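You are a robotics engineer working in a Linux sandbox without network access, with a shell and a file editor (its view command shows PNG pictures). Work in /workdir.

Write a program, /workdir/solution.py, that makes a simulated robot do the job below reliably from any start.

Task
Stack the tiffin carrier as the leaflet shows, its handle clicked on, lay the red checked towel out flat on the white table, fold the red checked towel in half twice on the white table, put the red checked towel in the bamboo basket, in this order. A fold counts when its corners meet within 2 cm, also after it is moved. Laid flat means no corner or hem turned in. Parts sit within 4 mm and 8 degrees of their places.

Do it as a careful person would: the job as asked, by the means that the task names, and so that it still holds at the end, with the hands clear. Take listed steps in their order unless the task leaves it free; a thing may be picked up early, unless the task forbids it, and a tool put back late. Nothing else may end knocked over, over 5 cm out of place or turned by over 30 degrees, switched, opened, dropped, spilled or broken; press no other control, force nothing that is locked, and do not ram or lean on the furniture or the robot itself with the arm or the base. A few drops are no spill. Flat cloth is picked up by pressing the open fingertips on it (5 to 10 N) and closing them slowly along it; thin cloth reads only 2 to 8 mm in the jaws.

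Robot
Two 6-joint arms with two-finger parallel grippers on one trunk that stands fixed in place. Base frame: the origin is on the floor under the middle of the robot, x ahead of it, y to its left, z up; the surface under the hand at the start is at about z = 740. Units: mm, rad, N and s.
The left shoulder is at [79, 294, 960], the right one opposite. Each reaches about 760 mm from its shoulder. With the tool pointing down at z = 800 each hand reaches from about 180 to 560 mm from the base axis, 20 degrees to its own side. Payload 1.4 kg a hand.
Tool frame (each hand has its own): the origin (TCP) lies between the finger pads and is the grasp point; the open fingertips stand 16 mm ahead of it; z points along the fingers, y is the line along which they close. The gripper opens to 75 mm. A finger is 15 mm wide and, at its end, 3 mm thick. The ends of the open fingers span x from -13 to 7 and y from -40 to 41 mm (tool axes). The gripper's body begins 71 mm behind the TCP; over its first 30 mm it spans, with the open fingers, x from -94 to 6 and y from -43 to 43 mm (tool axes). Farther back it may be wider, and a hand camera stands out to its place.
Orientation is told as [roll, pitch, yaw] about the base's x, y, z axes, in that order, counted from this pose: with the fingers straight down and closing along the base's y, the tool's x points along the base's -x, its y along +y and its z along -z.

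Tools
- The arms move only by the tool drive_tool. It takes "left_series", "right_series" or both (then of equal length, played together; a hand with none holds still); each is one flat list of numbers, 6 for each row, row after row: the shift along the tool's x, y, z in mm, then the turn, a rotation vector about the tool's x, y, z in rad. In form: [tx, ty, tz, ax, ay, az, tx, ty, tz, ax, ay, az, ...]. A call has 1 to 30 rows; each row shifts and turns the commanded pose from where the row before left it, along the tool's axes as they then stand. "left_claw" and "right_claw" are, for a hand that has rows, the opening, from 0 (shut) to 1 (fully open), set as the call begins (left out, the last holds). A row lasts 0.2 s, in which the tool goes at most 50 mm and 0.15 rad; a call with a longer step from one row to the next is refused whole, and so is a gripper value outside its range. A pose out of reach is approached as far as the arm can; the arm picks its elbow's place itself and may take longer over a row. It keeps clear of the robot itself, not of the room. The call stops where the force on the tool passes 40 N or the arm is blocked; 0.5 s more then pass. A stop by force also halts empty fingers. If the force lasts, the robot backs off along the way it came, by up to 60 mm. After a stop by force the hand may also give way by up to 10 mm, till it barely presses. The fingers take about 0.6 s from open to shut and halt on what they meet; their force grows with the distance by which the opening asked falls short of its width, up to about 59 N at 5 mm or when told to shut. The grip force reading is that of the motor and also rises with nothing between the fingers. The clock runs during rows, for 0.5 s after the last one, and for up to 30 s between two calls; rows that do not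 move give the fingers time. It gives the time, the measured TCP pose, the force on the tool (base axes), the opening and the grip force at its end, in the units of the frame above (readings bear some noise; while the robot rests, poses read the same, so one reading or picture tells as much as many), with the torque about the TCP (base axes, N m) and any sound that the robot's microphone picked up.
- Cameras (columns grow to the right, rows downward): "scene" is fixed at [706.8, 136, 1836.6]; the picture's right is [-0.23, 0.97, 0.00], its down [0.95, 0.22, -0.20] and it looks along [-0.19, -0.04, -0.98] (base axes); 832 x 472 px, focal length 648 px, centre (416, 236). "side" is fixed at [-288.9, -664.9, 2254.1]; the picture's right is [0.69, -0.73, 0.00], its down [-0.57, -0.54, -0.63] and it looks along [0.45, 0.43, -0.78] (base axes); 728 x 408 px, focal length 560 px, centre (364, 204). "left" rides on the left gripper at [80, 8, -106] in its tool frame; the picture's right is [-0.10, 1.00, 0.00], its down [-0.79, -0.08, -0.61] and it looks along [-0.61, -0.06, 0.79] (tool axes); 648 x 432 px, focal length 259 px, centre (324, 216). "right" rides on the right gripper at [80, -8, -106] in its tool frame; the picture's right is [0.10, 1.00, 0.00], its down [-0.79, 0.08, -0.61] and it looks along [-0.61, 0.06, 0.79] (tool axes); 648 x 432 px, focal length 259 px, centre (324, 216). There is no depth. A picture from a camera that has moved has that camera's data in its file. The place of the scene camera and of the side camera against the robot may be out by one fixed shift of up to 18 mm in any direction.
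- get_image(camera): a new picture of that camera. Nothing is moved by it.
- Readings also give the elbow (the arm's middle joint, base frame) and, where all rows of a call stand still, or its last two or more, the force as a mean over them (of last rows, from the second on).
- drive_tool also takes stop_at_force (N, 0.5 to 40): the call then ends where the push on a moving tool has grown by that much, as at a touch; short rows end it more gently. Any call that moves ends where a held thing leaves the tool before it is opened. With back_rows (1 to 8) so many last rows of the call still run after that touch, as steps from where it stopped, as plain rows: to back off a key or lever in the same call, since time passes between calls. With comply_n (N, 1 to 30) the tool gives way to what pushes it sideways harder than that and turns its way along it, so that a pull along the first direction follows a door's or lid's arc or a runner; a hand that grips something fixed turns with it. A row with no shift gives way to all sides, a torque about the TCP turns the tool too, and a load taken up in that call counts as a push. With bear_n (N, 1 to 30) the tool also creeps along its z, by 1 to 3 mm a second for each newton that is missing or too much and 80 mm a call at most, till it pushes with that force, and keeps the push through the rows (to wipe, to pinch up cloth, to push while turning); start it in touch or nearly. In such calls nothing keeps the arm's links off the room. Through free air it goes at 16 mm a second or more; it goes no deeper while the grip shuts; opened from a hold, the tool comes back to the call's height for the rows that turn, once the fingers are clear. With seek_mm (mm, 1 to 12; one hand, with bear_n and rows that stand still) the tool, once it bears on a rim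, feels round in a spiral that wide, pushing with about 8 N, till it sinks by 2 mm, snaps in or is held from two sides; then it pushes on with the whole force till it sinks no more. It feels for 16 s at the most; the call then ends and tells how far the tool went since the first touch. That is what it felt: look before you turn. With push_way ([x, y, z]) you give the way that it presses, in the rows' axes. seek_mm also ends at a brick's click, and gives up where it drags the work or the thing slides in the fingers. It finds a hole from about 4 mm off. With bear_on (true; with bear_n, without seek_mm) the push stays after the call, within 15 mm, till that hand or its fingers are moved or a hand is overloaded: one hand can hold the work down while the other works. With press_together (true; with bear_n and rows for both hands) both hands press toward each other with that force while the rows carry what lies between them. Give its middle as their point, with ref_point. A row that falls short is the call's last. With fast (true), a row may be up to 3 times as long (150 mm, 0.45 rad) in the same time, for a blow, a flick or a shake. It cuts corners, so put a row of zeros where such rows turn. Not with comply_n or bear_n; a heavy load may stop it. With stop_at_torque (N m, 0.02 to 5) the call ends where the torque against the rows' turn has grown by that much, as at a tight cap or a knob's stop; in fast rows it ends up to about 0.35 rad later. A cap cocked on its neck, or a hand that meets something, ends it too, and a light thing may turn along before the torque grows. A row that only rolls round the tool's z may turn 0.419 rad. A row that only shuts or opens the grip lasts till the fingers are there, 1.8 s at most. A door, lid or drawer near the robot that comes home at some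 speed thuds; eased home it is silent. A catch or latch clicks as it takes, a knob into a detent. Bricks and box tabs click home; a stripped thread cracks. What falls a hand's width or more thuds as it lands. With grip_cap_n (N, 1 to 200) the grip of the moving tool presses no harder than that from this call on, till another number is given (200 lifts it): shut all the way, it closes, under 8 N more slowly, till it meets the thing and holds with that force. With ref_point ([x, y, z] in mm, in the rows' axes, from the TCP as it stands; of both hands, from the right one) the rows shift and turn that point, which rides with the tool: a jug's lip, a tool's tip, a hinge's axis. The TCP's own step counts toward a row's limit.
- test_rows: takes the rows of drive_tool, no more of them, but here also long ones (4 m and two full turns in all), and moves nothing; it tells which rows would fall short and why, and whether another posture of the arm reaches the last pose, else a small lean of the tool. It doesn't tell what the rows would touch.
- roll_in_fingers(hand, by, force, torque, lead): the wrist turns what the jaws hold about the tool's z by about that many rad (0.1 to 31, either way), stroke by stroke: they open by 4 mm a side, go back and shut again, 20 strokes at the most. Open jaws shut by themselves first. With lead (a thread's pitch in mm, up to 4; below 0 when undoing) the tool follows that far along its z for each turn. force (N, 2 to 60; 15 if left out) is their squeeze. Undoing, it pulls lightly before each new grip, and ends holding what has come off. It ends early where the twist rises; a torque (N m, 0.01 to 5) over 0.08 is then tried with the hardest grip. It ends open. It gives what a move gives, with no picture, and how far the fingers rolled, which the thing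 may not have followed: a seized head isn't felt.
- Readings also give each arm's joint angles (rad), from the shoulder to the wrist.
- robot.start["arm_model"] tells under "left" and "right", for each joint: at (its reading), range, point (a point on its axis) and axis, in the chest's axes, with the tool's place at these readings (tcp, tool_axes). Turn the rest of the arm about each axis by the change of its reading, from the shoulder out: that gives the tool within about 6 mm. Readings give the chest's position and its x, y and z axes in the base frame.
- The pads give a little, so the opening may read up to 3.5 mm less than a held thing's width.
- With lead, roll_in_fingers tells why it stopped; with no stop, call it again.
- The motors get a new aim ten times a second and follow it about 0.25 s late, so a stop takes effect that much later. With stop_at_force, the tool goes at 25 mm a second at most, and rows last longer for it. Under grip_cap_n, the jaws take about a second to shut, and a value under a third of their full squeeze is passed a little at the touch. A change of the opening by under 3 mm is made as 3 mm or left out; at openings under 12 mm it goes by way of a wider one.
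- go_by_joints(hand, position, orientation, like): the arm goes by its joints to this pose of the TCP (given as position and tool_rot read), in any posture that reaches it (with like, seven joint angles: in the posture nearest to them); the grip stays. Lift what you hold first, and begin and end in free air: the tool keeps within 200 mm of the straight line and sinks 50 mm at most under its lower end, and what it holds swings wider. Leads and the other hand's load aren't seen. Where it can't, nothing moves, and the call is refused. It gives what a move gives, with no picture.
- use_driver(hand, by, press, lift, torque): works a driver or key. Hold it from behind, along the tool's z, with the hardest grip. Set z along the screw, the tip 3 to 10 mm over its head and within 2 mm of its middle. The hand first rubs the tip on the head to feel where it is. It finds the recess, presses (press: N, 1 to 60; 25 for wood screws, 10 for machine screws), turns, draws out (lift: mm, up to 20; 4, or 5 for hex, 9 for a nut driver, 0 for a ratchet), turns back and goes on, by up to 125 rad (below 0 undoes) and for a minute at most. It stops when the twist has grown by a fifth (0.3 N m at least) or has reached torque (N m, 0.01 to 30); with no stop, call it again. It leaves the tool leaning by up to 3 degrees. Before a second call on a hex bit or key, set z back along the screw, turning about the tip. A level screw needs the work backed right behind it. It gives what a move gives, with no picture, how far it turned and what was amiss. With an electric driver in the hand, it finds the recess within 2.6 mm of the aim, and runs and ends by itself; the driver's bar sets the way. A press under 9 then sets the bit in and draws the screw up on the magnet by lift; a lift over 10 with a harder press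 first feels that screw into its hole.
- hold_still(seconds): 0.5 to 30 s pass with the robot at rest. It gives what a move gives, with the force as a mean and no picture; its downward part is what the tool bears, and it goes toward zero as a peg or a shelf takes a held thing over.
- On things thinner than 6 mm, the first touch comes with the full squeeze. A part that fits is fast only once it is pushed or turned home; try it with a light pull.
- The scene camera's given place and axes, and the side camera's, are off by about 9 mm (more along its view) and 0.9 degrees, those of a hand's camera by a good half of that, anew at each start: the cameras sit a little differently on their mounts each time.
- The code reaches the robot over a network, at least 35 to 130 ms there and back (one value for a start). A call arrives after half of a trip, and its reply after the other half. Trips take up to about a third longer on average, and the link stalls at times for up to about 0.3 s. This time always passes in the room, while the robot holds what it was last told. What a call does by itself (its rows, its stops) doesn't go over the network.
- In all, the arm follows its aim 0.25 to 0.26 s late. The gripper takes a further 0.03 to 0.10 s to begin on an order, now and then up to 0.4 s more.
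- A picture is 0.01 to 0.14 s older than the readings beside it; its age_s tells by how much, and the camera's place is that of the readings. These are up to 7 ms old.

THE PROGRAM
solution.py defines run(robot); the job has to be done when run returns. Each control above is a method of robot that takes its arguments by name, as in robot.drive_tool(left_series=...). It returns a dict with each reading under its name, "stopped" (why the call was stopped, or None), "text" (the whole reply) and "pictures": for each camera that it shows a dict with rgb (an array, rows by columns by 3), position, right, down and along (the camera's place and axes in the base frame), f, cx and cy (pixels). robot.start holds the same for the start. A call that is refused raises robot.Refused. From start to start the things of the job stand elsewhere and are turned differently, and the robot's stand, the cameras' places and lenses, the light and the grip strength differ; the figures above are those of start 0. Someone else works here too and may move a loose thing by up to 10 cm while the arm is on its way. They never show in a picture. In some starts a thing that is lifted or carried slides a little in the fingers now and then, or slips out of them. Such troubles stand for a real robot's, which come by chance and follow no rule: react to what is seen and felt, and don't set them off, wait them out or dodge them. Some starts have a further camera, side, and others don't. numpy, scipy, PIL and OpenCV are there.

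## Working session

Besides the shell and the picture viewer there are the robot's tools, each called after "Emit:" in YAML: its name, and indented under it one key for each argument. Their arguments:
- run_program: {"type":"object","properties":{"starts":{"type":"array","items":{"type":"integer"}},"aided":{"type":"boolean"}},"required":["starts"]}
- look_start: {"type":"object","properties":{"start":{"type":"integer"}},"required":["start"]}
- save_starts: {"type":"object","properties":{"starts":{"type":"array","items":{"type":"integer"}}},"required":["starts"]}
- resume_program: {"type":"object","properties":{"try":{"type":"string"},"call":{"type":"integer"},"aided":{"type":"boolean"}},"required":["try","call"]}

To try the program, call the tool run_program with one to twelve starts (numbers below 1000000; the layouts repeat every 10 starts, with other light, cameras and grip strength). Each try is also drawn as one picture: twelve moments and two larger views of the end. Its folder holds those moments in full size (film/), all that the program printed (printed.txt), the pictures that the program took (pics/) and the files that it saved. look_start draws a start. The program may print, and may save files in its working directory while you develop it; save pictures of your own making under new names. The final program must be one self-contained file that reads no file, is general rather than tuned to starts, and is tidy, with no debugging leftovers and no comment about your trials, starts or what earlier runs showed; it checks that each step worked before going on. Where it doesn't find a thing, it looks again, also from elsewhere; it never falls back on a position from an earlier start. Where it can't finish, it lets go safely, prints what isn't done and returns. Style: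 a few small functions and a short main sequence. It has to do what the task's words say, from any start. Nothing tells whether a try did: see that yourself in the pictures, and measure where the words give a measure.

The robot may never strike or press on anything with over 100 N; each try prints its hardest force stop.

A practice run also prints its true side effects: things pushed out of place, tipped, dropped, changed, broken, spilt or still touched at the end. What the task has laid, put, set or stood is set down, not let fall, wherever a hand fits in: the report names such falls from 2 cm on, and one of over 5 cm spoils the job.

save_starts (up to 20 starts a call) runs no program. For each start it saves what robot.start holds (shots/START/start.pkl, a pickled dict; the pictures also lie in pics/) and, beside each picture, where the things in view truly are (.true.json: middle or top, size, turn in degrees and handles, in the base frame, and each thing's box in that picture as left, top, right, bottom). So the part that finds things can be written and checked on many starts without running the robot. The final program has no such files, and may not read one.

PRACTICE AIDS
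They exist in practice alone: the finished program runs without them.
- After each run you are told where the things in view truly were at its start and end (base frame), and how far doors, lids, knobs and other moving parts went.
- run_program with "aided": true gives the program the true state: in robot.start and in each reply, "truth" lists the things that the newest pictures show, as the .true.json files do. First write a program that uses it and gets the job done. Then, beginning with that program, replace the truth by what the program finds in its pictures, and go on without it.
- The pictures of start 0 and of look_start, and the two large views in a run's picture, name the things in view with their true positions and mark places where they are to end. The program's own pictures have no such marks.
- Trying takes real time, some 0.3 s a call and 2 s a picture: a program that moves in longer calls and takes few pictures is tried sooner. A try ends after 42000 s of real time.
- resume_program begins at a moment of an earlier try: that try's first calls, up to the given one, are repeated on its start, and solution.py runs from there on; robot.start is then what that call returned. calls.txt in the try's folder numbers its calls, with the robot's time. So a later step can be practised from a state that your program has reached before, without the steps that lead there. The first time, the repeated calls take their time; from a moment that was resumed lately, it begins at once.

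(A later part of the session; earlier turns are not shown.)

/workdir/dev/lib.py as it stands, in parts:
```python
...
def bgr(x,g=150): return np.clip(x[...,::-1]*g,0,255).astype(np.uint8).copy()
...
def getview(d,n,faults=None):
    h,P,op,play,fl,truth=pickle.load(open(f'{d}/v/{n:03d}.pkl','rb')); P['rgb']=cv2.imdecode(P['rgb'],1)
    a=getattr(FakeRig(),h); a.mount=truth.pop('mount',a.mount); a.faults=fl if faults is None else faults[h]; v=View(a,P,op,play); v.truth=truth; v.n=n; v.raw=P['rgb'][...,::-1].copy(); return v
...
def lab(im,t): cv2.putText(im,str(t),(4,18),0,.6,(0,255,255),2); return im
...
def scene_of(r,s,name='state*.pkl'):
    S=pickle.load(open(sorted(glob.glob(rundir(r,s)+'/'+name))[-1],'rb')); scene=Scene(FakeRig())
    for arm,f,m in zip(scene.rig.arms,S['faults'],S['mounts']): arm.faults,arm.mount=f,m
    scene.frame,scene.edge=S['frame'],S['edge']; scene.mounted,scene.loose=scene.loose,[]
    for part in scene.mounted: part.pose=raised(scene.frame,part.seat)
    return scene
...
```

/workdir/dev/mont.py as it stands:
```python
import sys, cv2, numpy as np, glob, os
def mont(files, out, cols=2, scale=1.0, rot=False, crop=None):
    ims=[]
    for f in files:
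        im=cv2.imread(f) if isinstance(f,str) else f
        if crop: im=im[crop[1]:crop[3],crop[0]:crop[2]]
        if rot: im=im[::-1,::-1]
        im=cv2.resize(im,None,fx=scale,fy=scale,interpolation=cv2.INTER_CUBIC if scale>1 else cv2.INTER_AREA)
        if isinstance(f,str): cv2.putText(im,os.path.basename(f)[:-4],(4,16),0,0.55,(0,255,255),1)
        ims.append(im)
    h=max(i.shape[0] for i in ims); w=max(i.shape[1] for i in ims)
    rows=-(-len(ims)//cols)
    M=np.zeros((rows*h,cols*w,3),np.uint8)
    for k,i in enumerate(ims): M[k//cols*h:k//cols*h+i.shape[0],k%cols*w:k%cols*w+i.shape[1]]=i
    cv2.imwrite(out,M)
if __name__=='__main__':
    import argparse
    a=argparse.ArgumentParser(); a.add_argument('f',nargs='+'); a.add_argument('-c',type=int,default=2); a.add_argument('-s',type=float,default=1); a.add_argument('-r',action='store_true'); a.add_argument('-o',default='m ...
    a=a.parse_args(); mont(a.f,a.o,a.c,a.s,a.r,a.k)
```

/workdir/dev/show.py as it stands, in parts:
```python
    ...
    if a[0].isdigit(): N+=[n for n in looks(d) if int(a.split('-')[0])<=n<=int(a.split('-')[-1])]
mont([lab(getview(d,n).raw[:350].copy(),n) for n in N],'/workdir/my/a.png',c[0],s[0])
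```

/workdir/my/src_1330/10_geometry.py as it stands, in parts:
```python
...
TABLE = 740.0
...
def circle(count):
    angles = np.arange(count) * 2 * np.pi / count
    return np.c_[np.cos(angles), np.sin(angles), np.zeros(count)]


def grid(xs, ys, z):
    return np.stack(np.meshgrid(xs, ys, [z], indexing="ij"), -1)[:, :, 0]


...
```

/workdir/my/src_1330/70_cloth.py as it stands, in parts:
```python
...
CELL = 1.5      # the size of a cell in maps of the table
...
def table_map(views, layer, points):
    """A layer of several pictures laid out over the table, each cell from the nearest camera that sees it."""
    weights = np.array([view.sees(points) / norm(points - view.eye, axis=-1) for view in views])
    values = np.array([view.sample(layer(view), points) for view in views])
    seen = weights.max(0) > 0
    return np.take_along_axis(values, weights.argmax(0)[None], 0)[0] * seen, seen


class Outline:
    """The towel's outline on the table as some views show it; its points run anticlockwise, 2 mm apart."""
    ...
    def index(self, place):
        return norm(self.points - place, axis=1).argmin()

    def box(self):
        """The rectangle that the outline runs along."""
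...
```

```bash
cd /workdir; cat src/60_tiffin.py
```

```text
# ---------------------------------------------------------------- what stands where

class Scene:
    """What is known of the things on the table."""

    def __init__(self, rig):
        self.rig = rig
        self.sightings, self.fingertips = [], []
        self.loose = [Tier(name, FRAME_FLOOR + level * TIER_PITCH) for level, name in enumerate(TIERS)]
        self.loose += [Lid("lid", FRAME_FLOOR + 3 * TIER_PITCH), Handle("handle", ROD_HEIGHT + 8.5)]
        self.mounted, self.frame, self.edge = [], None, None
        self.towel, self.holding = None, []         # the towel's box as last seen, and the arms that hold it
        self.holds = collections.deque(maxlen=2)    # where the crumpled towel was last taken
        self.touches = {arm: [] for arm in rig.arms}    # the heights at which each hand has met the cloth
        self.done = set()

    @property
    def stacked(self):
        return min(len(self.mounted), len(TIERS))

    def obstacles(self, without=None):
        points = [apply(part.pose, part.body) for part in self.loose + self.mounted if part is not without and part.pose is not None]
        points.append(apply(self.frame, [(x, 0, z) for x in (-ROD_OFFSET, ROD_OFFSET) for z in np.linspace(0, ROD_HEIGHT, 13)]))
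        return np.vstack(points)

    def around(self, arm):
        """The obstacles for an arm, with the other hand among them."""
        other = self.rig.other(arm)
        hand = [point for box in other.boxes for point in itertools.product(*np.linspace(*box, 3).T)]
        return np.vstack([self.obstacles(), apply(other.pose, hand + [TIP])])

    def spot(self, depth, aside):
        """A place in the free part of the table, from the near edge and from the middle of that part."""
        return apply(self.edge, [depth, np.clip(self.frame[1, 3] - 335, -140, -30) + aside, 0])[:2]

    def depth(self, place):
        return apply(inv(self.edge), np.r_[place, TABLE])[0]

    def rims(self, view):
        """The rims of the loose tiers in a view, as the calibration takes them."""
        view.tiers = find_tiers(view)
        return [((part.name, self.round), TABLE + RIM_HEIGHT, view.tiers[part.name]) for part in self.loose if part.name in view.tiers]

    @property
    def round(self):
        return len(self.fingertips)

    def free_places(self, part):
        places = apply(self.edge, grid(np.arange(100, 221, 30), np.arange(-60, 141, 40), 0).reshape(-1, 3))[:, :2]
        room = norm(places[:, None] - self.obstacles(part)[:, :2], axis=-1).min(1)
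        order = (norm(places - [420, 80], axis=1) - 2 * np.minimum(room, 170)).argsort()
        return places[order][room[order] > 80][:3]


# Postures to look from: x, y, lean, spin and roll.
LOOKOUTS = {"right": ((400, -190, 0, 0, 0), (400, -110, 0, 1.0, -0.3), (430, -90, 0, -1.2, 0.3),
                      (300, -130, 0, 0.5, 0.3), (480, -120, 0.35, 0.2, 0)),
            "left": ((360, 300, 0, 0, 0), (420, 330, 0, -1.2, 0.3), (400, 120, 0, -0.6, 0), (500, 130, 0.4, 0, 0),
                     (410, 160, 0, 1.7, -0.35), (300, 130, 0, 0.4, -0.3), (420, 140, 0, 0.4, 0.2))}


def look_around(arm):
    views = []
    for x, y, lean, spin, roll in LOOKOUTS[arm.name]:
        arm.run(arm.sweep(arm.pose, arm.easy((x, y, TABLE + 225 + 35 * arm.side), spin, roll, lean)), claw=75)
        views.append(arm.look())
    return views


def locate_frame(scene, views):
    """Where the frame stands now. Once a tier is in it, it is known by that tier."""
    if not scene.mounted and scene.frame is not None and scene.loose[0].pose is not None and in_frame(scene, scene.loose[0].pose):
        return frame_near(views, 0, scene.loose[0].pose, np.pi / 2)[0]
    frame, score = find_frame(views, scene.stacked, scene.loose, scene.edge)
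    unmoved = scene.mounted and in_frame(scene, frame) and frame_near(views, scene.stacked, scene.frame, 0.02, 0)[1] > 0.8 * score
    return scene.frame if unmoved else frame


def survey(scene):
    """Look over the table from several postures, calibrate both arms by it and find the carrier's parts."""
    left, right = scene.rig.arms
    park(scene, left)
    rise(right, 180)
    from_right = look_around(right)
    park(scene, right)
    from_left = look_around(left)
    scene.fingertips += [(views[-1].bare(), fingertip_pixels(views)) for views in (from_right, from_left)]
    views = from_right + from_left
    for _ in range(2):
        sightings = [(view, scene.rims(view)) for view in views]
        calibrate(scene.rig.arms, scene.sightings + sightings, scene.fingertips[:2])
    scene.sightings += [(view.bare(), rims) for view, rims in sightings]
    for part in scene.loose:
        part.pose = part.find(views)
    scene.edge = find_table_edge(views)
    scene.frame = locate_frame(scene, from_left)
    for part in scene.mounted:
        part.pose = raised(scene.frame, part.seat)
    if scene.mounted and scene.loose and scene.loose[0].pose is not None:
        scene.loose.insert(0, scene.mounted.pop())      # the top part is to be checked again
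    note('survey', scene.frame, *[part.pose for part in scene.loose])


def park(scene, arm):
    rise(arm, 240)
    path = arm.sweep(arm.pose, arm.easy((280, 400 * arm.side, TABLE + 260)))
    if scene.frame is None or is_free(arm, path, scene.obstacles()):
        arm.run(path)
    else:
        travel(arm, path[-1], scene.obstacles())


# ---------------------------------------------------------------- taking and setting down parts

Plan = collections.namedtuple("Plan", "arm start grip goal")


def plan_move(scene, arm, part, grips, goals, approach):
    """The best way to take a part and bring it to one of the goals, or None.

    `approach` gives the tool's poses from its arrival near a goal to the goal itself.
    """
    def comfort(poses):
        leeway = min(map(arm.leeway, poses))
        gap = min(arm.clearance(pose, obstacles) for pose in poses) if leeway > 0.04 else 0
        return min(leeway, 0.25) + min(gap, 18) / 60 + min(arm.leeway(poses[-1]), 0.6) / 10 if gap > 7 else -np.inf

    obstacles, options = scene.obstacles(part), []
    for grip in grips:
        starts = [(comfort(from_above(start, grip.pose)), start) for start in part.stances()]
        ends = [(comfort(approach(goal, grip.pose)), goal) for goal in goals]
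        starts, ends = (sorted(found, key=lambda item: -item[0])[:2] for found in (starts, ends))
        options += [(min(a, b) + max(a, b) / 10 - grip.cost, start, grip, goal)
                    for (a, start), (b, goal) in itertools.product(starts, ends) if min(a, b) > 0]
    for _, start, grip, goal in sorted(options, key=lambda option: -option[0])[:8]:
        if in_frame(scene, start) or route(arm, from_above(start, grip.pose)[0], approach(goal, grip.pose)[0],
                                           obstacles, apply(inv(grip.pose), part.body)):
            return Plan(arm, start, grip, goal)
    return None


def from_above(pose, hold):
    return [raised(pose, 60) @ hold, pose @ hold]


def in_frame(scene, pose):
    return norm((pose - scene.frame)[:2, 3]) < 25


def check_hold(arm):
    """Look how the part sits in the hand. Gives the view, with the part blanked out."""
    part, view = arm.held, arm.look()
    pose = part.in_hand(view, view.tool @ inv(arm.hold)) if arm.opening > 0.8 else None
    if pose is None:
        raise Trouble(f"the {part.name} is not in the hand as it should be")
    arm.hold = inv(pose) @ view.tool
    note('held', arm.hold)
    view.blank(apply(pose, part.body))
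    return view


def take(scene, part, plan):
    arm, start, grip, _ = plan
    note('take', part.name, arm.name, grip.pose, start, plan.goal)
    travel(arm, raised(start, 60) @ grip.pose, scene.obstacles(), claw=grip.width + 20, within=3)
    view = arm.look()
    seen = part.confirm([view], start, 0 if isinstance(part, Handle) else 4)
    note('seen', seen)
    if seen is None or norm((seen - start)[:3, 3]) > 14:
        raise Trouble(f"the {part.name} is not where it was")
    scene.sightings.append((view.bare(), scene.rims(view)))
    part.pose = start = seen
    arm.move(raised(start, 22) @ grip.pose, pace=15, within=2.5)
    arm.move(start @ grip.pose, pace=10, within=1.5)
    arm.grip(0)
    arm.held, arm.hold = part, grip.pose @ step_pose(step_between(start @ grip.pose, arm.pose) * [1, 0, 1, 0, 1, 0])
    if not max(0.8, grip.width - 5) < arm.opening < grip.width + 4:
        raise Trouble(f"the fingers did not close on the {part.name} properly")
    arm.move(raised(start, 60) @ grip.pose, pace=15, within=4)
    check_hold(arm)


def release(arm, way_out=30 * UP):
    arm.grip(min(arm.opening + 10, 75))
    arm.held = None
    arm.move(shift(way_out) @ arm.pose, pace=12, within=3)


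def set_down(arm, pose, way_out=30 * UP):
    arm.move(raised(pose, 8) @ arm.hold, pace=15, within=2)
    arm.move(raised(pose, -6) @ arm.hold, pace=4)
    release(arm, way_out)


def find_again(scene, arm, part, pose):
    """Look at a part that has just been set down."""
    rise(arm, 110)
    views = []
    for spin in np.array([0.9, 0, -0.9]) * np.sign(arm.angles[5]):
        arm.run(arm.sweep(arm.pose, arm.easy(np.r_[pose[:2, 3], TABLE + 130], spin, least=0.1)))
        views.append(arm.look())
    part.pose = part.find(views)
    note('found again', part.pose)
    if part.pose is None:
        raise Trouble(f"the {part.name} is not where it was set down")


def bring_closer(scene, part):
    """Move a part, with either hand, to where the left hand can take it in comfort."""
    left = scene.rig.left
    centred = shift(-part.pose[:2, 3], -TABLE) @ part.pose
    yaw = bearing(-part.pose[:2, 2] if part.pose[2, 2] < 0.7 else part.pose[:2, 0])
    goals = [standing(place, bearing(place - left.base[:2]) - yaw + extra) @ centred @ inv(part.pose) @ stance
             for place in scene.free_places(part) for extra in (-1, 0, 1) for stance in part.stances()]
    for arm in scene.rig.arms:
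        plan = plan_move(scene, arm, part, part.grips(), goals, from_above)
        if plan:
            if arm is not left:
                park(scene, left)
            take(scene, part, plan)
            travel(arm, raised(plan.goal, 60) @ arm.hold, scene.obstacles(part))
            set_down(arm, plan.goal)
            find_again(scene, arm, part, plan.goal)
            if arm is not left:
                park(scene, arm)
            return
    raise Trouble(f"the {part.name} is out of reach")


def stand_up(scene, handle):
    """Tip the lying handle onto its sockets; it rocks the last few degrees by itself."""
    arm = scene.rig.left
    tipped = shift(0, -7, 0) @ turn("x", 0.05) @ shift(0, 7, SOCKET_REACH)
    goals = [standing(place, yaw) @ tipped for place in scene.free_places(handle) for yaw in np.arange(24) * np.pi / 12]
    plan = plan_move(scene, arm, handle, handle.socket_grips(), goals, from_above)
    if not plan:
        return bring_closer(scene, handle)
    take(scene, handle, plan)
    travel(arm, raised(plan.goal, 60) @ arm.hold, scene.obstacles(handle))
    check_hold(arm)
    set_down(arm, plan.goal, 28 * plan.goal[:3, 1] + 10 * UP)
    return find_again(scene, arm, handle, plan.goal)


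# ---------------------------------------------------------------- building up the carrier

# Offsets to try when a part's first guide catches on its rod: along the line of the rods, across it, and turned.
NUDGES = ((0, 0, 0), (-2.5, 0, 0), (-1.5, 2, 0.02), (-1.5, -2, -0.02), (2, 0, 0), (0, 3, 0), (0, -3, 0), (-2, 3, 0.05), (-2, -3, -0.05))


def over_frame(arm, seat, hold, part):
    """The tool's poses beside the frame, where the camera sees it, above the rods, and on the way down."""
    over = raised(seat, ROD_HEIGHT + 16 - part.seat - part.body[:, 2].min()) @ hold
    aside = (seat - over)[:2, 3] if isinstance(part, Tier) else over[:2, 1] * np.sign(over[0, 1] - over[1, 1])
    beside = shift(115 * unit(aside), 0) @ over
    return [arm.eased(beside), arm.eased(over), raised(over, -10 - 30 * isinstance(part, Tier)), raised(seat, 25) @ hold, seat @ hold]


def check_frame(scene, view):
    """Make sure that the frame has not been moved."""
    if scene.mounted:
        top = scene.mounted[-1]
        seen = top.confirm([view], top.pose)
        note('frame', top.pose, seen)
        there = seen is not None and norm((seen - top.pose)[:3, 3]) < (12 if isinstance(view.arm.held, Lid) else 6)
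    else:
        _, score = best_pose(lambda poses: frame_score([view], poses, 0), scene.frame, (4, 4, 0, 0, 0, 0), count=7)
        _, best = find_frame([view], 0, scene.loose, scene.edge)
        note('frame', score, best)
        there = score > max(0.7 * best, 0.16)
    if not there:
        raise Trouble("the frame is not where it was")


def lift_off_rods(arm):
    rise(arm, ROD_HEIGHT + 10 + arm.hold[2, 3] - arm.held.body[:, 2].min())


def thread(arm, part, seat):
    """Lower a part until both of its guides are on the rods. Gives the seat as it proved to be."""
    entry, caught, hold = ROD_HEIGHT - part.guides[0, 2] - part.seat, 0, arm.hold
    for x, y, yaw in NUDGES:
        aim = seat @ shift(x * caught, y, 0) @ turn("z", yaw * caught)
        check_hold(arm)
        arm.move(arm.eased(raised(aim, entry + 6) @ arm.hold), pace=20, within=0.7)
        arm.move(raised(aim, entry - 18) @ arm.hold, pace=4)
        check_hold(arm)
        depths = TABLE + ROD_HEIGHT - apply(arm.pose @ inv(arm.hold), part.guides)[:, 2]
        note('depths', depths)
        if depths.min() > 5:
            return aim
        caught = caught or np.sign(depths[1] - depths[0])
        arm.move(raised(arm.pose, 24), pace=8)
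        if norm(step_between(hold, arm.hold)[3:]) > 0.3:
            break
    raise Trouble(f"the {part.name} does not go onto the rods")


def lower_onto_seat(arm, part, seat):
    for x, y in ((0, 0), (0, 0), (2, 0), (-2, 0), (0, 2), (0, -2)):
        aim = seat @ shift(x, y, 0)
        arm.move(raised(aim, 14) @ arm.hold, pace=10, within=2)
        arm.move(raised(aim, 5) @ arm.hold, pace=4, within=1)
        arm.move(raised(aim, -6) @ arm.hold, pace=4)
        if isinstance(part, Tier):
            check_hold(arm)
        heights = (apply(inv(seat) @ arm.pose @ inv(arm.hold), part.body) - part.body)[:, 2]
        note('seat', inv(seat) @ arm.pose @ inv(arm.hold))
        if heights.mean() < 2.2 and heights.max() < 5:
            return


def click_on(arm, seat):
    for force in (6, 14, 22, 30):
        arm.press(force)
        if "snap" in arm.rig.heard or (arm.pose @ inv(arm.hold) - seat)[2, 3] < -5:
            break
    arm.press(1)
    if "snap" not in arm.rig.heard:
        raise Trouble("the handle has not clicked on")


def plan_mount(scene, part):
    arm = scene.rig.left
    seats = [raised(scene.frame, part.seat) @ turn("z", yaw) for yaw in part.yaws]
    return plan_move(scene, arm, part, part.grips(), seats, lambda seat, hold: over_frame(arm, seat, hold, part))


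def put_on(scene, part):
    arm = scene.rig.left
    for _ in range(3):
        if isinstance(part, Handle) and not part.upright:
            stand_up(scene, part)
    plan = plan_mount(scene, part)
    if not plan:
        bring_closer(scene, part)
        plan = plan_mount(scene, part)
    if not plan:
        raise Trouble(f"there is no way to put the {part.name} on")
    take(scene, part, plan)
    seat = plan.goal
    if in_frame(scene, plan.start):
        lift_off_rods(arm)
    else:
        travel(arm, over_frame(arm, seat, arm.hold, part)[0], scene.obstacles(part))
        check_frame(scene, check_hold(arm))
        arm.move(over_frame(arm, seat, arm.hold, part)[1], pace=25, within=3)
    if not isinstance(part, Lid):
        seat = thread(arm, part, seat)
    if isinstance(part, Handle):
        click_on(arm, seat)
    else:
        lower_onto_seat(arm, part, seat)
    release(arm)
    part.pose = seat


def is_seated(scene, part):
    """Look at the carrier from three sides: is the part in its place, and where is the frame now?"""
    arm, views = scene.rig.left, []
    seat = raised(scene.frame, part.seat)
    away = bearing(seat[:3, 3] - arm.base)
    across = np.clip(wrapped(bearing(seat[:2, 1]) - away, np.pi), -0.9, 0.9)
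    rise(arm, 240)
    for spin in across + np.array([0.9, 0, -0.9]) * np.sign(arm.angles[5] - across):
        point = apply(standing(seat[:2, 3], away + spin), [-15, 0, 250])
        arm.run(arm.sweep(arm.pose, arm.easy(point, spin)), claw=75)
        views.append(arm.look())
    part.pose = part.fit(views, seat, seat, np.array([6, 6, 6, 0.1, 0.1, 0.1]))
    if part.pose is None:
        raise Trouble(f"the {part.name} is not in sight")
    count = scene.stacked + isinstance(part, Tier)
    if isinstance(part, Tier):
        scene.frame, _ = frame_near(views, count, standing(part.pose[:2, 3], bearing(seat[:2, 0])), 0.35)
    else:
        scene.frame, _ = frame_near(views, count, scene.frame, 0.14, 6)
    error = inv(raised(scene.frame, part.seat)) @ part.pose
    note('inspect', scene.frame, error)
    if isinstance(part, Handle):
        return "snap" in scene.rig.heard and norm(error[:3, 3]) < 7
    return norm(error[:2, 3]) < 3.5 and abs(apply(error, part.body) - part.body)[:, 2].max() < 3.5


def stack_carrier(scene):
    """Put the parts on in their order, each one again if it does not sit well."""
    while scene.loose:
        part = scene.loose[0]
        for _ in range(4):
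            if (part.pose is None or in_frame(scene, part.pose)) and is_seated(scene, part):
                break
            put_on(scene, part)
        else:
            raise Trouble(f"the {part.name} does not sit in its place")
        scene.mounted.append(scene.loose.pop(0))
```

```bash
cd /workdir/dev; cat f7.py f10.py; python3 f10.py 82 | cut -c1-260
```

```text
# f7.py run start...: corner offsets (ahead,left,z) relative to the lowest corner at each packet check
from lib import *
for s in sys.argv[2:]:
    d=rundir(int(sys.argv[1]),s); out=[]; step=''; n=0
    for l in open(d+'/log.txt'):
        if 'TRUE red' in l: C=np.array(eval(l[l.index('(')+1:l.index(']]')+2]))
        if l.startswith('STEP'): step=l.split()[1]
        if l.startswith('   look'): n=l.split()[1]
        if l.startswith('took'): out.append('t'+l.split()[1][:-1])
        if l.startswith('FOLD'):
            if step=='fold_once':
                D=cdist(C,C)+1e3*np.eye(4); prs={tuple(sorted((i,D[i].argmin()),key=lambda k:C[k,2]+k*.01)) for i in range(4)}
                out.append('\n @%s '%n+' '.join('%d,%d'%tuple((C[b]-C[a])[:2]) for a,b in sorted(prs,key=lambda p:-C[p[0],1])))
            else:
                out.append('| %s D%d (%d,%d,%d)'%('F2' if step=='fold_again' else 'B',cdist(C,C).max(),*np.ptp(C,axis=0)))
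            w=list(map(float,re.findall(r'-?\d+\.?\d*',l)))+[0]*4
            out.append('%d,%d s%d c%d a%d,%d e%.1f'%(w[2],w[3],w[5],w[6],w[7],w[8],w[9]/100))
        if l.startswith('TROUBLE'): out.append('X' if 'do not meet' in l else '!'+step[:5]+':'+l[8:40].replace('the ',''))
    print(s,*out)
# f10.py run...: fold-2 stages. Corners ordered by the strip: top (T), inner a, inner b, bottom B; offsets from T
from lib import *
for d in sorted(x for r in sys.argv[1:] for x in glob.glob('/workdir/runs/%03d_start*'%int(r))):
    step=''; out=[]; C=None; tip=None; w=0; n='0'
    def rel(): return 'D%d '%cdist(C,C).max()+' '.join('%d,%d'%tuple(C[k]-C[order[0]])[:2] for k in order[1:])+' z%d'%np.ptp(C[:,2])
    for l in open(d+'/log.txt'):
        if l.startswith('   . '): n=l.split()[1]; tip=PP(l[l.index('<'):])
        if 'TRUE red' in l: C=np.array(eval(l[l.index('(')+1:l.index(']]')+2]))
        if l.startswith('STEP put_in'): step='B'; continue
        if l.startswith('STEP') or l.startswith('TROUBLE') or l.startswith('real'):
            if out: print(*out,'X '+l[12:30] if l.startswith('TROU') else ''); out=[]
            step=l.split()[1] if l.startswith('STEP') else ''
            if step=='fold_again':
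                o=np.argsort(C[:,1]); R=sorted(o[:2],key=lambda k:-C[k,2]); Lf=sorted(o[2:],key=lambda k:-C[k,2]); order=[Lf[0],Lf[1],R[1],R[0]]; out=[d.split('/')[-1].replace('_start',':')+'@'+n]; w=0
        if step in('fold_again','B'):
            if l.startswith('walk') or l.startswith('took'):
                if w and l[0]=='t': out.append(w)
                w=l[0]+l.split()[1][:3]
            if l.startswith('   look') and tip[2,3]>900 and w and C[:,2].min()>745: out.append('\n    %s H %d,%d,%d'%(w,*(C[order[1:],2]-C[order[0],2]))); w=0
            if l.startswith('LANDED'): out.append('> '+rel())
            if l.startswith('FOLD'): v=list(map(float,re.findall(r'-?\d+\.?\d*',l)))+[0]*4; out.append(('BASKET '+rel() if step=='B' else '| '+rel())+' [%d,%d s%d c%d a%d,%d]'%(v[2],v[3],v[5],v[6],v[7],v[8]))
082:120@720 
    w3.8 H -8,26,30 > D59 2,14 43,-26 45,-27 z7 | D60 -2,27 39,-14 41,-15 z9 [182,167 s13 c76 a3,-1] X corners of the sec
082:120@1117 
    w3.0 H -21,-21,0 > D28 -21,2 -17,-4 4,-12 z10 | D29 -20,3 -16,-3 5,-12 z8 [181,166 s11 c75 a2,0] X corners of the sec
082:121@623 
    w3.4 H -10,-13,-4 > D12 -5,5 -1,1 6,3 z6 | D11 -5,5 -1,1 6,4 z6 [179,163 s21 c79 a4,2] X corners of the sec
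082:121@1148 
    w3.4 H -6,-8,0 > D12 -2,1 0,5 7,7 z7 | D12 -1,1 1,6 7,8 z7 [173,167 s25 c78 a3,0] X corners of the sec
082:123@1436 X towel is not held 
082:125@596 
    w3.5 H -13,-9,-4 > D20 -4,-19 -3,-12 8,-12 z6 | D20 -4,-19 -3,-12 8,-12 z6 [165,164 s4 c22 a1,1] X corners of the sec
082:125@1347 
    w3.0 H -13,15,32 > D49 -13,4 16,-1 35,-2 z10 | D49 -13,4 16,-1 35,-2 z10 [190,164 s8 c79 a4,0] X corners of the sec
082:130@1162 
    w3.2 H 8,1,4 > D24 3,-14 4,10 5,7 z3 | D24 3,-14 4,10 5,7 z3 [168,172 s11 c75 a3,3] 
    t3.6 H 9,2,4 > D21 3,-21 3,-6 3,-9 z4 
    t3.4 H 8,3,4 BASKET D23 4,-23 5,-8 5,-11 z2 [167,168 s16 c77 a-1,5] X towel's corners ha
082:135@559 
    w3.6 H -4,-11,-3 > D14 -2,1 2,2 12,-1 z7 | D14 -1,1 4,0 13,-2 z8 [166,164 s17 c80 a2,1] 
    t3.2 H -8,-11,1 > D9 -1,2 -1,0 6,-1 z7 
    t4.8 H -10,-14,-2 BASKET D12 -3,4 -3,3 8,-1 z8 [170,163 s13 c80 a3,2] 
082:144@794 
    w3.7 H -10,-8,-1 > D12 -5,0 -2,-3 7,-1 z5 | D13 -5,0 -3,-3 8,-2 z5 [171,165 s17 c77 a1,0] 
    t3.0 H -9,-7,-2 > D12 -5,-4 -4,-4 3,-11 z6 
    t3.0 H -10,-7,-3 BASKET D11 -5,-3 -3,-2 3,-9 z6 [169,165 s7 c79 a-3,-1] X towel's corners ha
082:146@539 
    w3.8 H -9,4,-7 > D17 -4,0 11,-2 -4,3 z13 | D17 -5,0 11,-2 -4,3 z13 [177,165 s8 c80 a0,0] t2.5 t0.0 t0.0 t0.0 X fingers do not cat
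082:146@1071 X fingers do not cat
082:154@753 
    w3.5 H -7,-5,-1 > D13 -1,-1 9,5 11,4 z5 | D13 -1,0 8,5 11,4 z4 [171,167 s3 c80 a3,0] 
    t3.5 H -11,-10,-4 > D7 -4,3 -2,1 2,-1 z5 
    t3.8 H -11,-8,1 BASKET D9 -2,3 0,1 4,-3 z6 [170,165 s5 c77 a-1,2] 
082:156@881 
    w3.6 H -8,-7,3 > D26 -6,3 -1,19 11,-2 z14 | D21 -5,2 -5,8 13,-3 z5 [165,165 s4 c81 a0,1] 
    t3.1 H -13,-13,-7 > D72 -8,-32 -8,-62 -1,-72 z15 
    t4.9 H -8,-1,5 BASKET D136 -17,-29 -25,-66 -34,-129 z27 [165,165 s22 c-17 a-12,-15] X towel's corners ha
```

```bash
cd /workdir/dev; cat > t85.py <<'E'
# top maps of fold checks: t85.py run height(4|8|12) [starts]
from lib import *
def tmap(V,o,h,c,rx,ry,k=2):
    cells=grid(np.arange(-rx,rx,CELL/k),np.arange(-ry,ry,CELL/k),TABLE+h)+np.r_[c,0]
    im=bgr(np.dstack([table_map(V,lambda v:v.rgb[...,j],cells)[0] for j in range(3)]),170)
    for p in (o.points-c+[rx,ry])/CELL*k: cv2.circle(im,(int(p[1]),int(p[0])),0,(0,255,0),-1)
    return im[::-1,::-1].copy()
if __name__=='__main__':
  ims=[]; H=[int(x) for x in sys.argv[2].split(',')]
  for d in sorted(glob.glob('/workdir/runs/%03d_start*'%int(sys.argv[1]))):
    s=d.split('start')[1]
    if len(sys.argv)>3 and s not in sys.argv[3:] or not glob.glob(d+'/state*'): continue
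    sc=scene_of(int(sys.argv[1]),s)
    for l in open(d+'/log.txt'):
        if 'TRUE red' in l: C=np.array(eval(l[l.index('(')+1:l.index(']]')+2]))
        if l.startswith('towel'): N=[int(x) for x in l.split()[1].split(',')]
        if l.startswith('FOLD') and int(l.split()[3]) in H:
            h=int(l.split()[3]); V=[getview(d,n) for n in N]; o=Outline(V,sc.edge,h); b=o.box(); D=np.sort(cdist(C,C)[np.triu_indices(4,1)])
            ims.append(lab(tmap(V,o,h,b.middle,125,205 if h==4 else 125),'%s@%d D%d %d,%d s%d'%(s,N[-1],D[1] if h==4 else D[-1],*b.sizes,b.stray)))
  mont(ims,'/workdir/my/a.png',3 if 4 in H else 5,.85 if 4 in H else .95)
E
python3 t85.py 82 8,12
```

```text
(no output)
```

View /workdir/my/a.png

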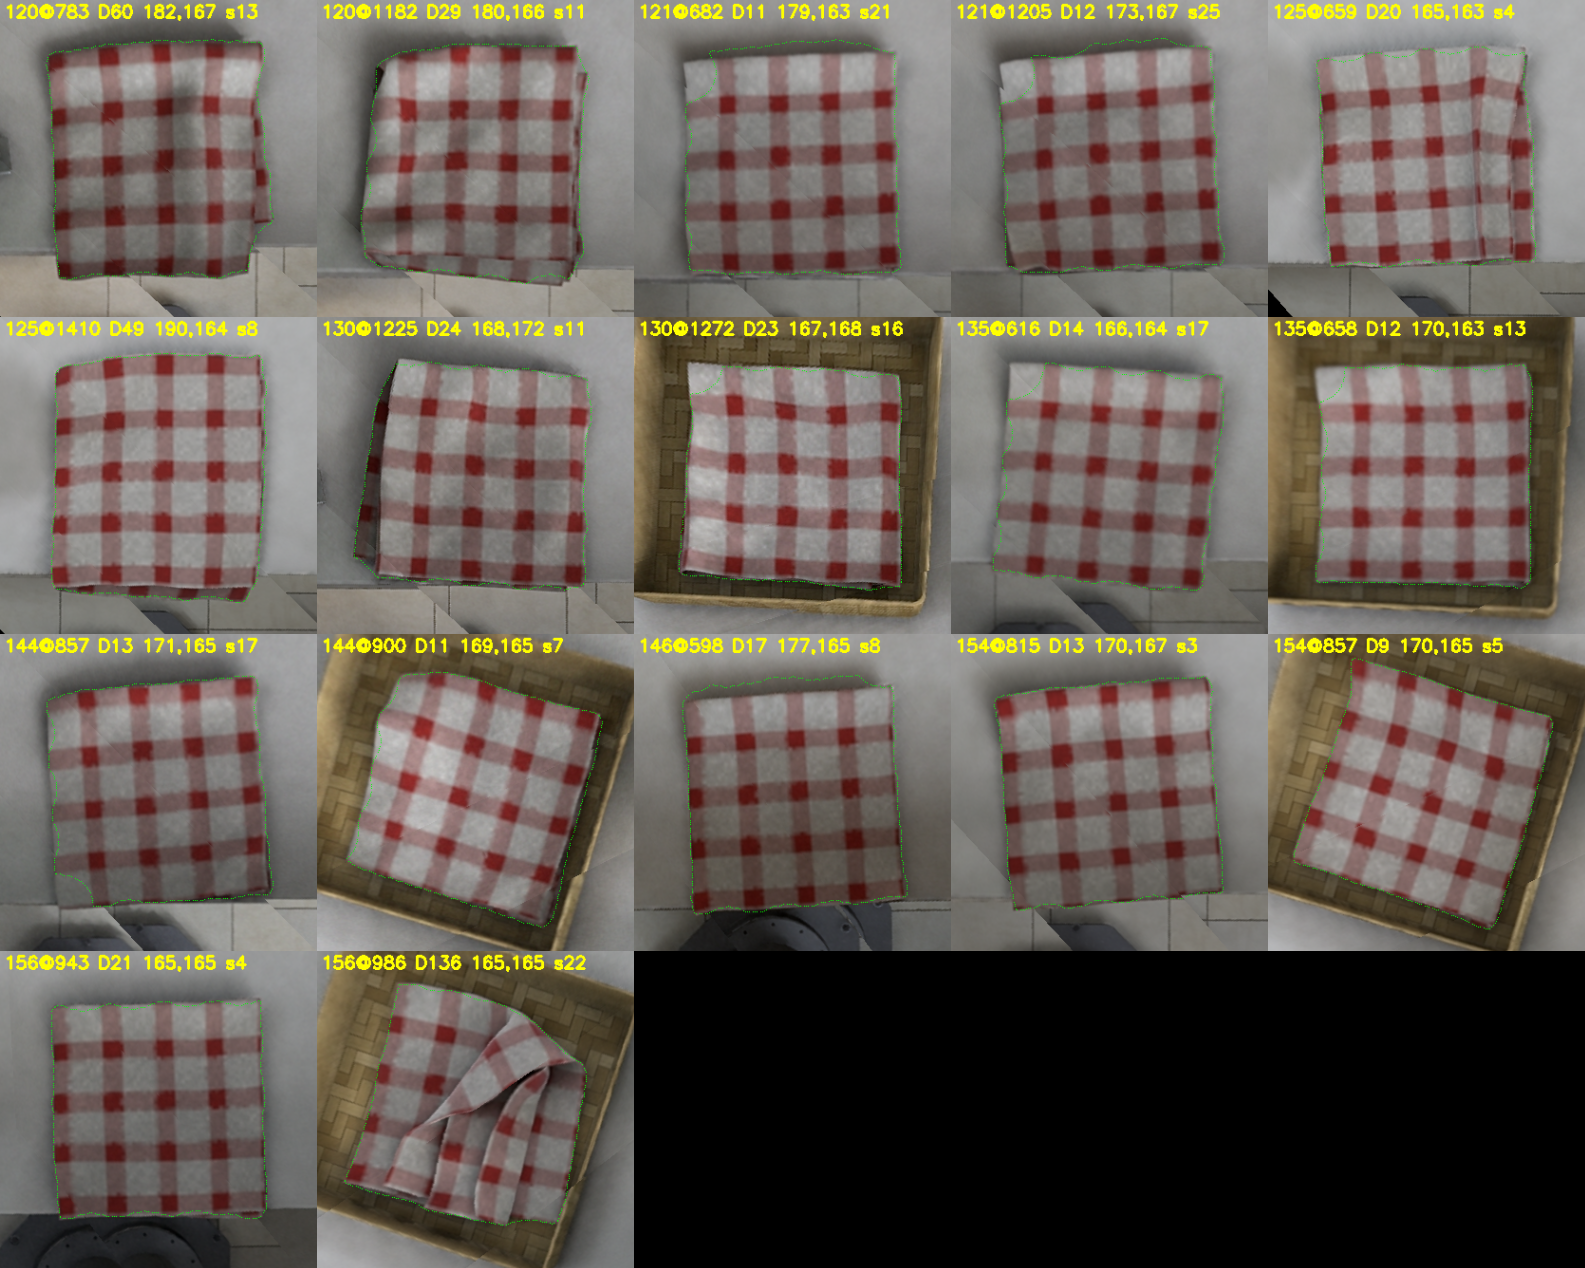

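```bash
cd /workdir/dev; python3 t85.py 82 4 123 130 133 120; python3 f7.py 82 120 121 123 125 130 133 135 144 146 154 156 | cut -c1-60; grep -h "^hem" ../runs/082_start{123,130,133}/log.txt
```

```text
120 
 @721 -9,-10 5,-10 168,340 s5 c78 a1,2 e0.0 | F2 D60 (43,42,
 @1118 -2,0 -3,0 168,332 s5 c79 a-1,-1 e0.0 | F2 D29 (25,15,
121 
 @624 -10,-2 1,1 167,334 s6 c80 a1,0 e0.0 | F2 D11 (11,5,6) 
 @1149 -1,3 -1,3 163,335 s7 c79 a0,-2 e0.0 | F2 D12 (8,8,7) 
123 !stack:stopped in row 4 (left hand): th 
 @686 3,6 -3,-3 160,342 s9 c66 a2,2 e0.0 X 
 @1112 4,-7 -27,39 168,338 s14 c-7 a-1,-1 e0.0 X 
 @1437 9,0 0,2 170,336 s8 c72 a1,-1 e0.0 !fold_:towel is not
125 !lay_f:towel is not where it was (l 
 @597 -1,-4 -2,0 170,335 s4 c79 a-1,1 e0.0 | F2 D20 (12,19,6
 @1348 -4,-2 -3,0 171,335 s6 c79 a-1,1 e0.0 | F2 D49 (48,6,1
130 !stack:green bean tier is not where 
 @722 -2,-14 0,19 164,340 s10 c61 a-3,-4 e0.0 X 
 @1163 12,3 2,3 167,336 s5 c79 a1,-1 e0.0 | F2 D24 (5,24,3) 
133 !lay_f:towel has slipped out (lay_f 
 @822 -9,16 -35,22 174,351 s12 c71 a-2,-2 e0.0 X 
 @1152 -5,0 4,7 171,344 s7 c75 a0,0 e0.0 X
135 
 @560 -10,-4 -1,3 166,334 s7 c79 a0,1 e0.0 | F2 D14 (14,3,8)
144 !stack:stopped in row 1 (left hand): th !lay_f:stopped i
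 @795 2,-3 -3,2 167,332 s5 c78 a-1,-1 e0.0 | F2 D13 (13,3,5)
146 
 @540 0,-2 6,-5 168,334 s6 c79 a-1,-1 e0.0 | F2 D17 (16,5,13
 @1072 -2,-3 -4,3 165,333 s8 c80 a-1,-1 e0.0 !fold_:fingers 
154 
 @754 -2,1 1,2 166,335 s5 c79 a0,-1 e0.0 | F2 D13 (12,5,4) 1
156 !lay_f:a hand has not got to its place  
 @882 0,-1 -6,1 168,332 s4 c80 a-1,0 e0.0 | F2 D21 (18,11,5)
hem [381.6,-246.4] [708.7,-232.6] 327.36 331.39
hem [377.9,73.7] [700.7,90.1] 323.25 331.39
hem [372.7,-231.0] [700.1,-220.2] 327.51 335.30
hem [362.1,77.5] [699.5,77.1] 337.34 335.30
hem [372.8,-224.2] [702.0,-232.6] 329.38 333.19
hem [370.5,88.1] [700.7,92.4] 330.16 333.19
hem [348.0,-251.5] [677.8,-250.3] 329.83 333.29
hem [335.7,68.4] [668.4,68.4] 332.69 333.29
hem [345.4,-246.9] [671.9,-252.6] 326.52 333.13
hem [339.9,76.5] [675.0,67.7] 335.28 333.13
hem [386.8,-225.1] [723.2,-218.7] 336.49 337.00
hem [376.1,88.9] [712.8,104.3] 337.09 337.00
hem [355.2,-208.5] [687.3,-205.3] 332.06 332.98
hem [351.6,105.4] [679.1,114.7] 327.62 332.98
```

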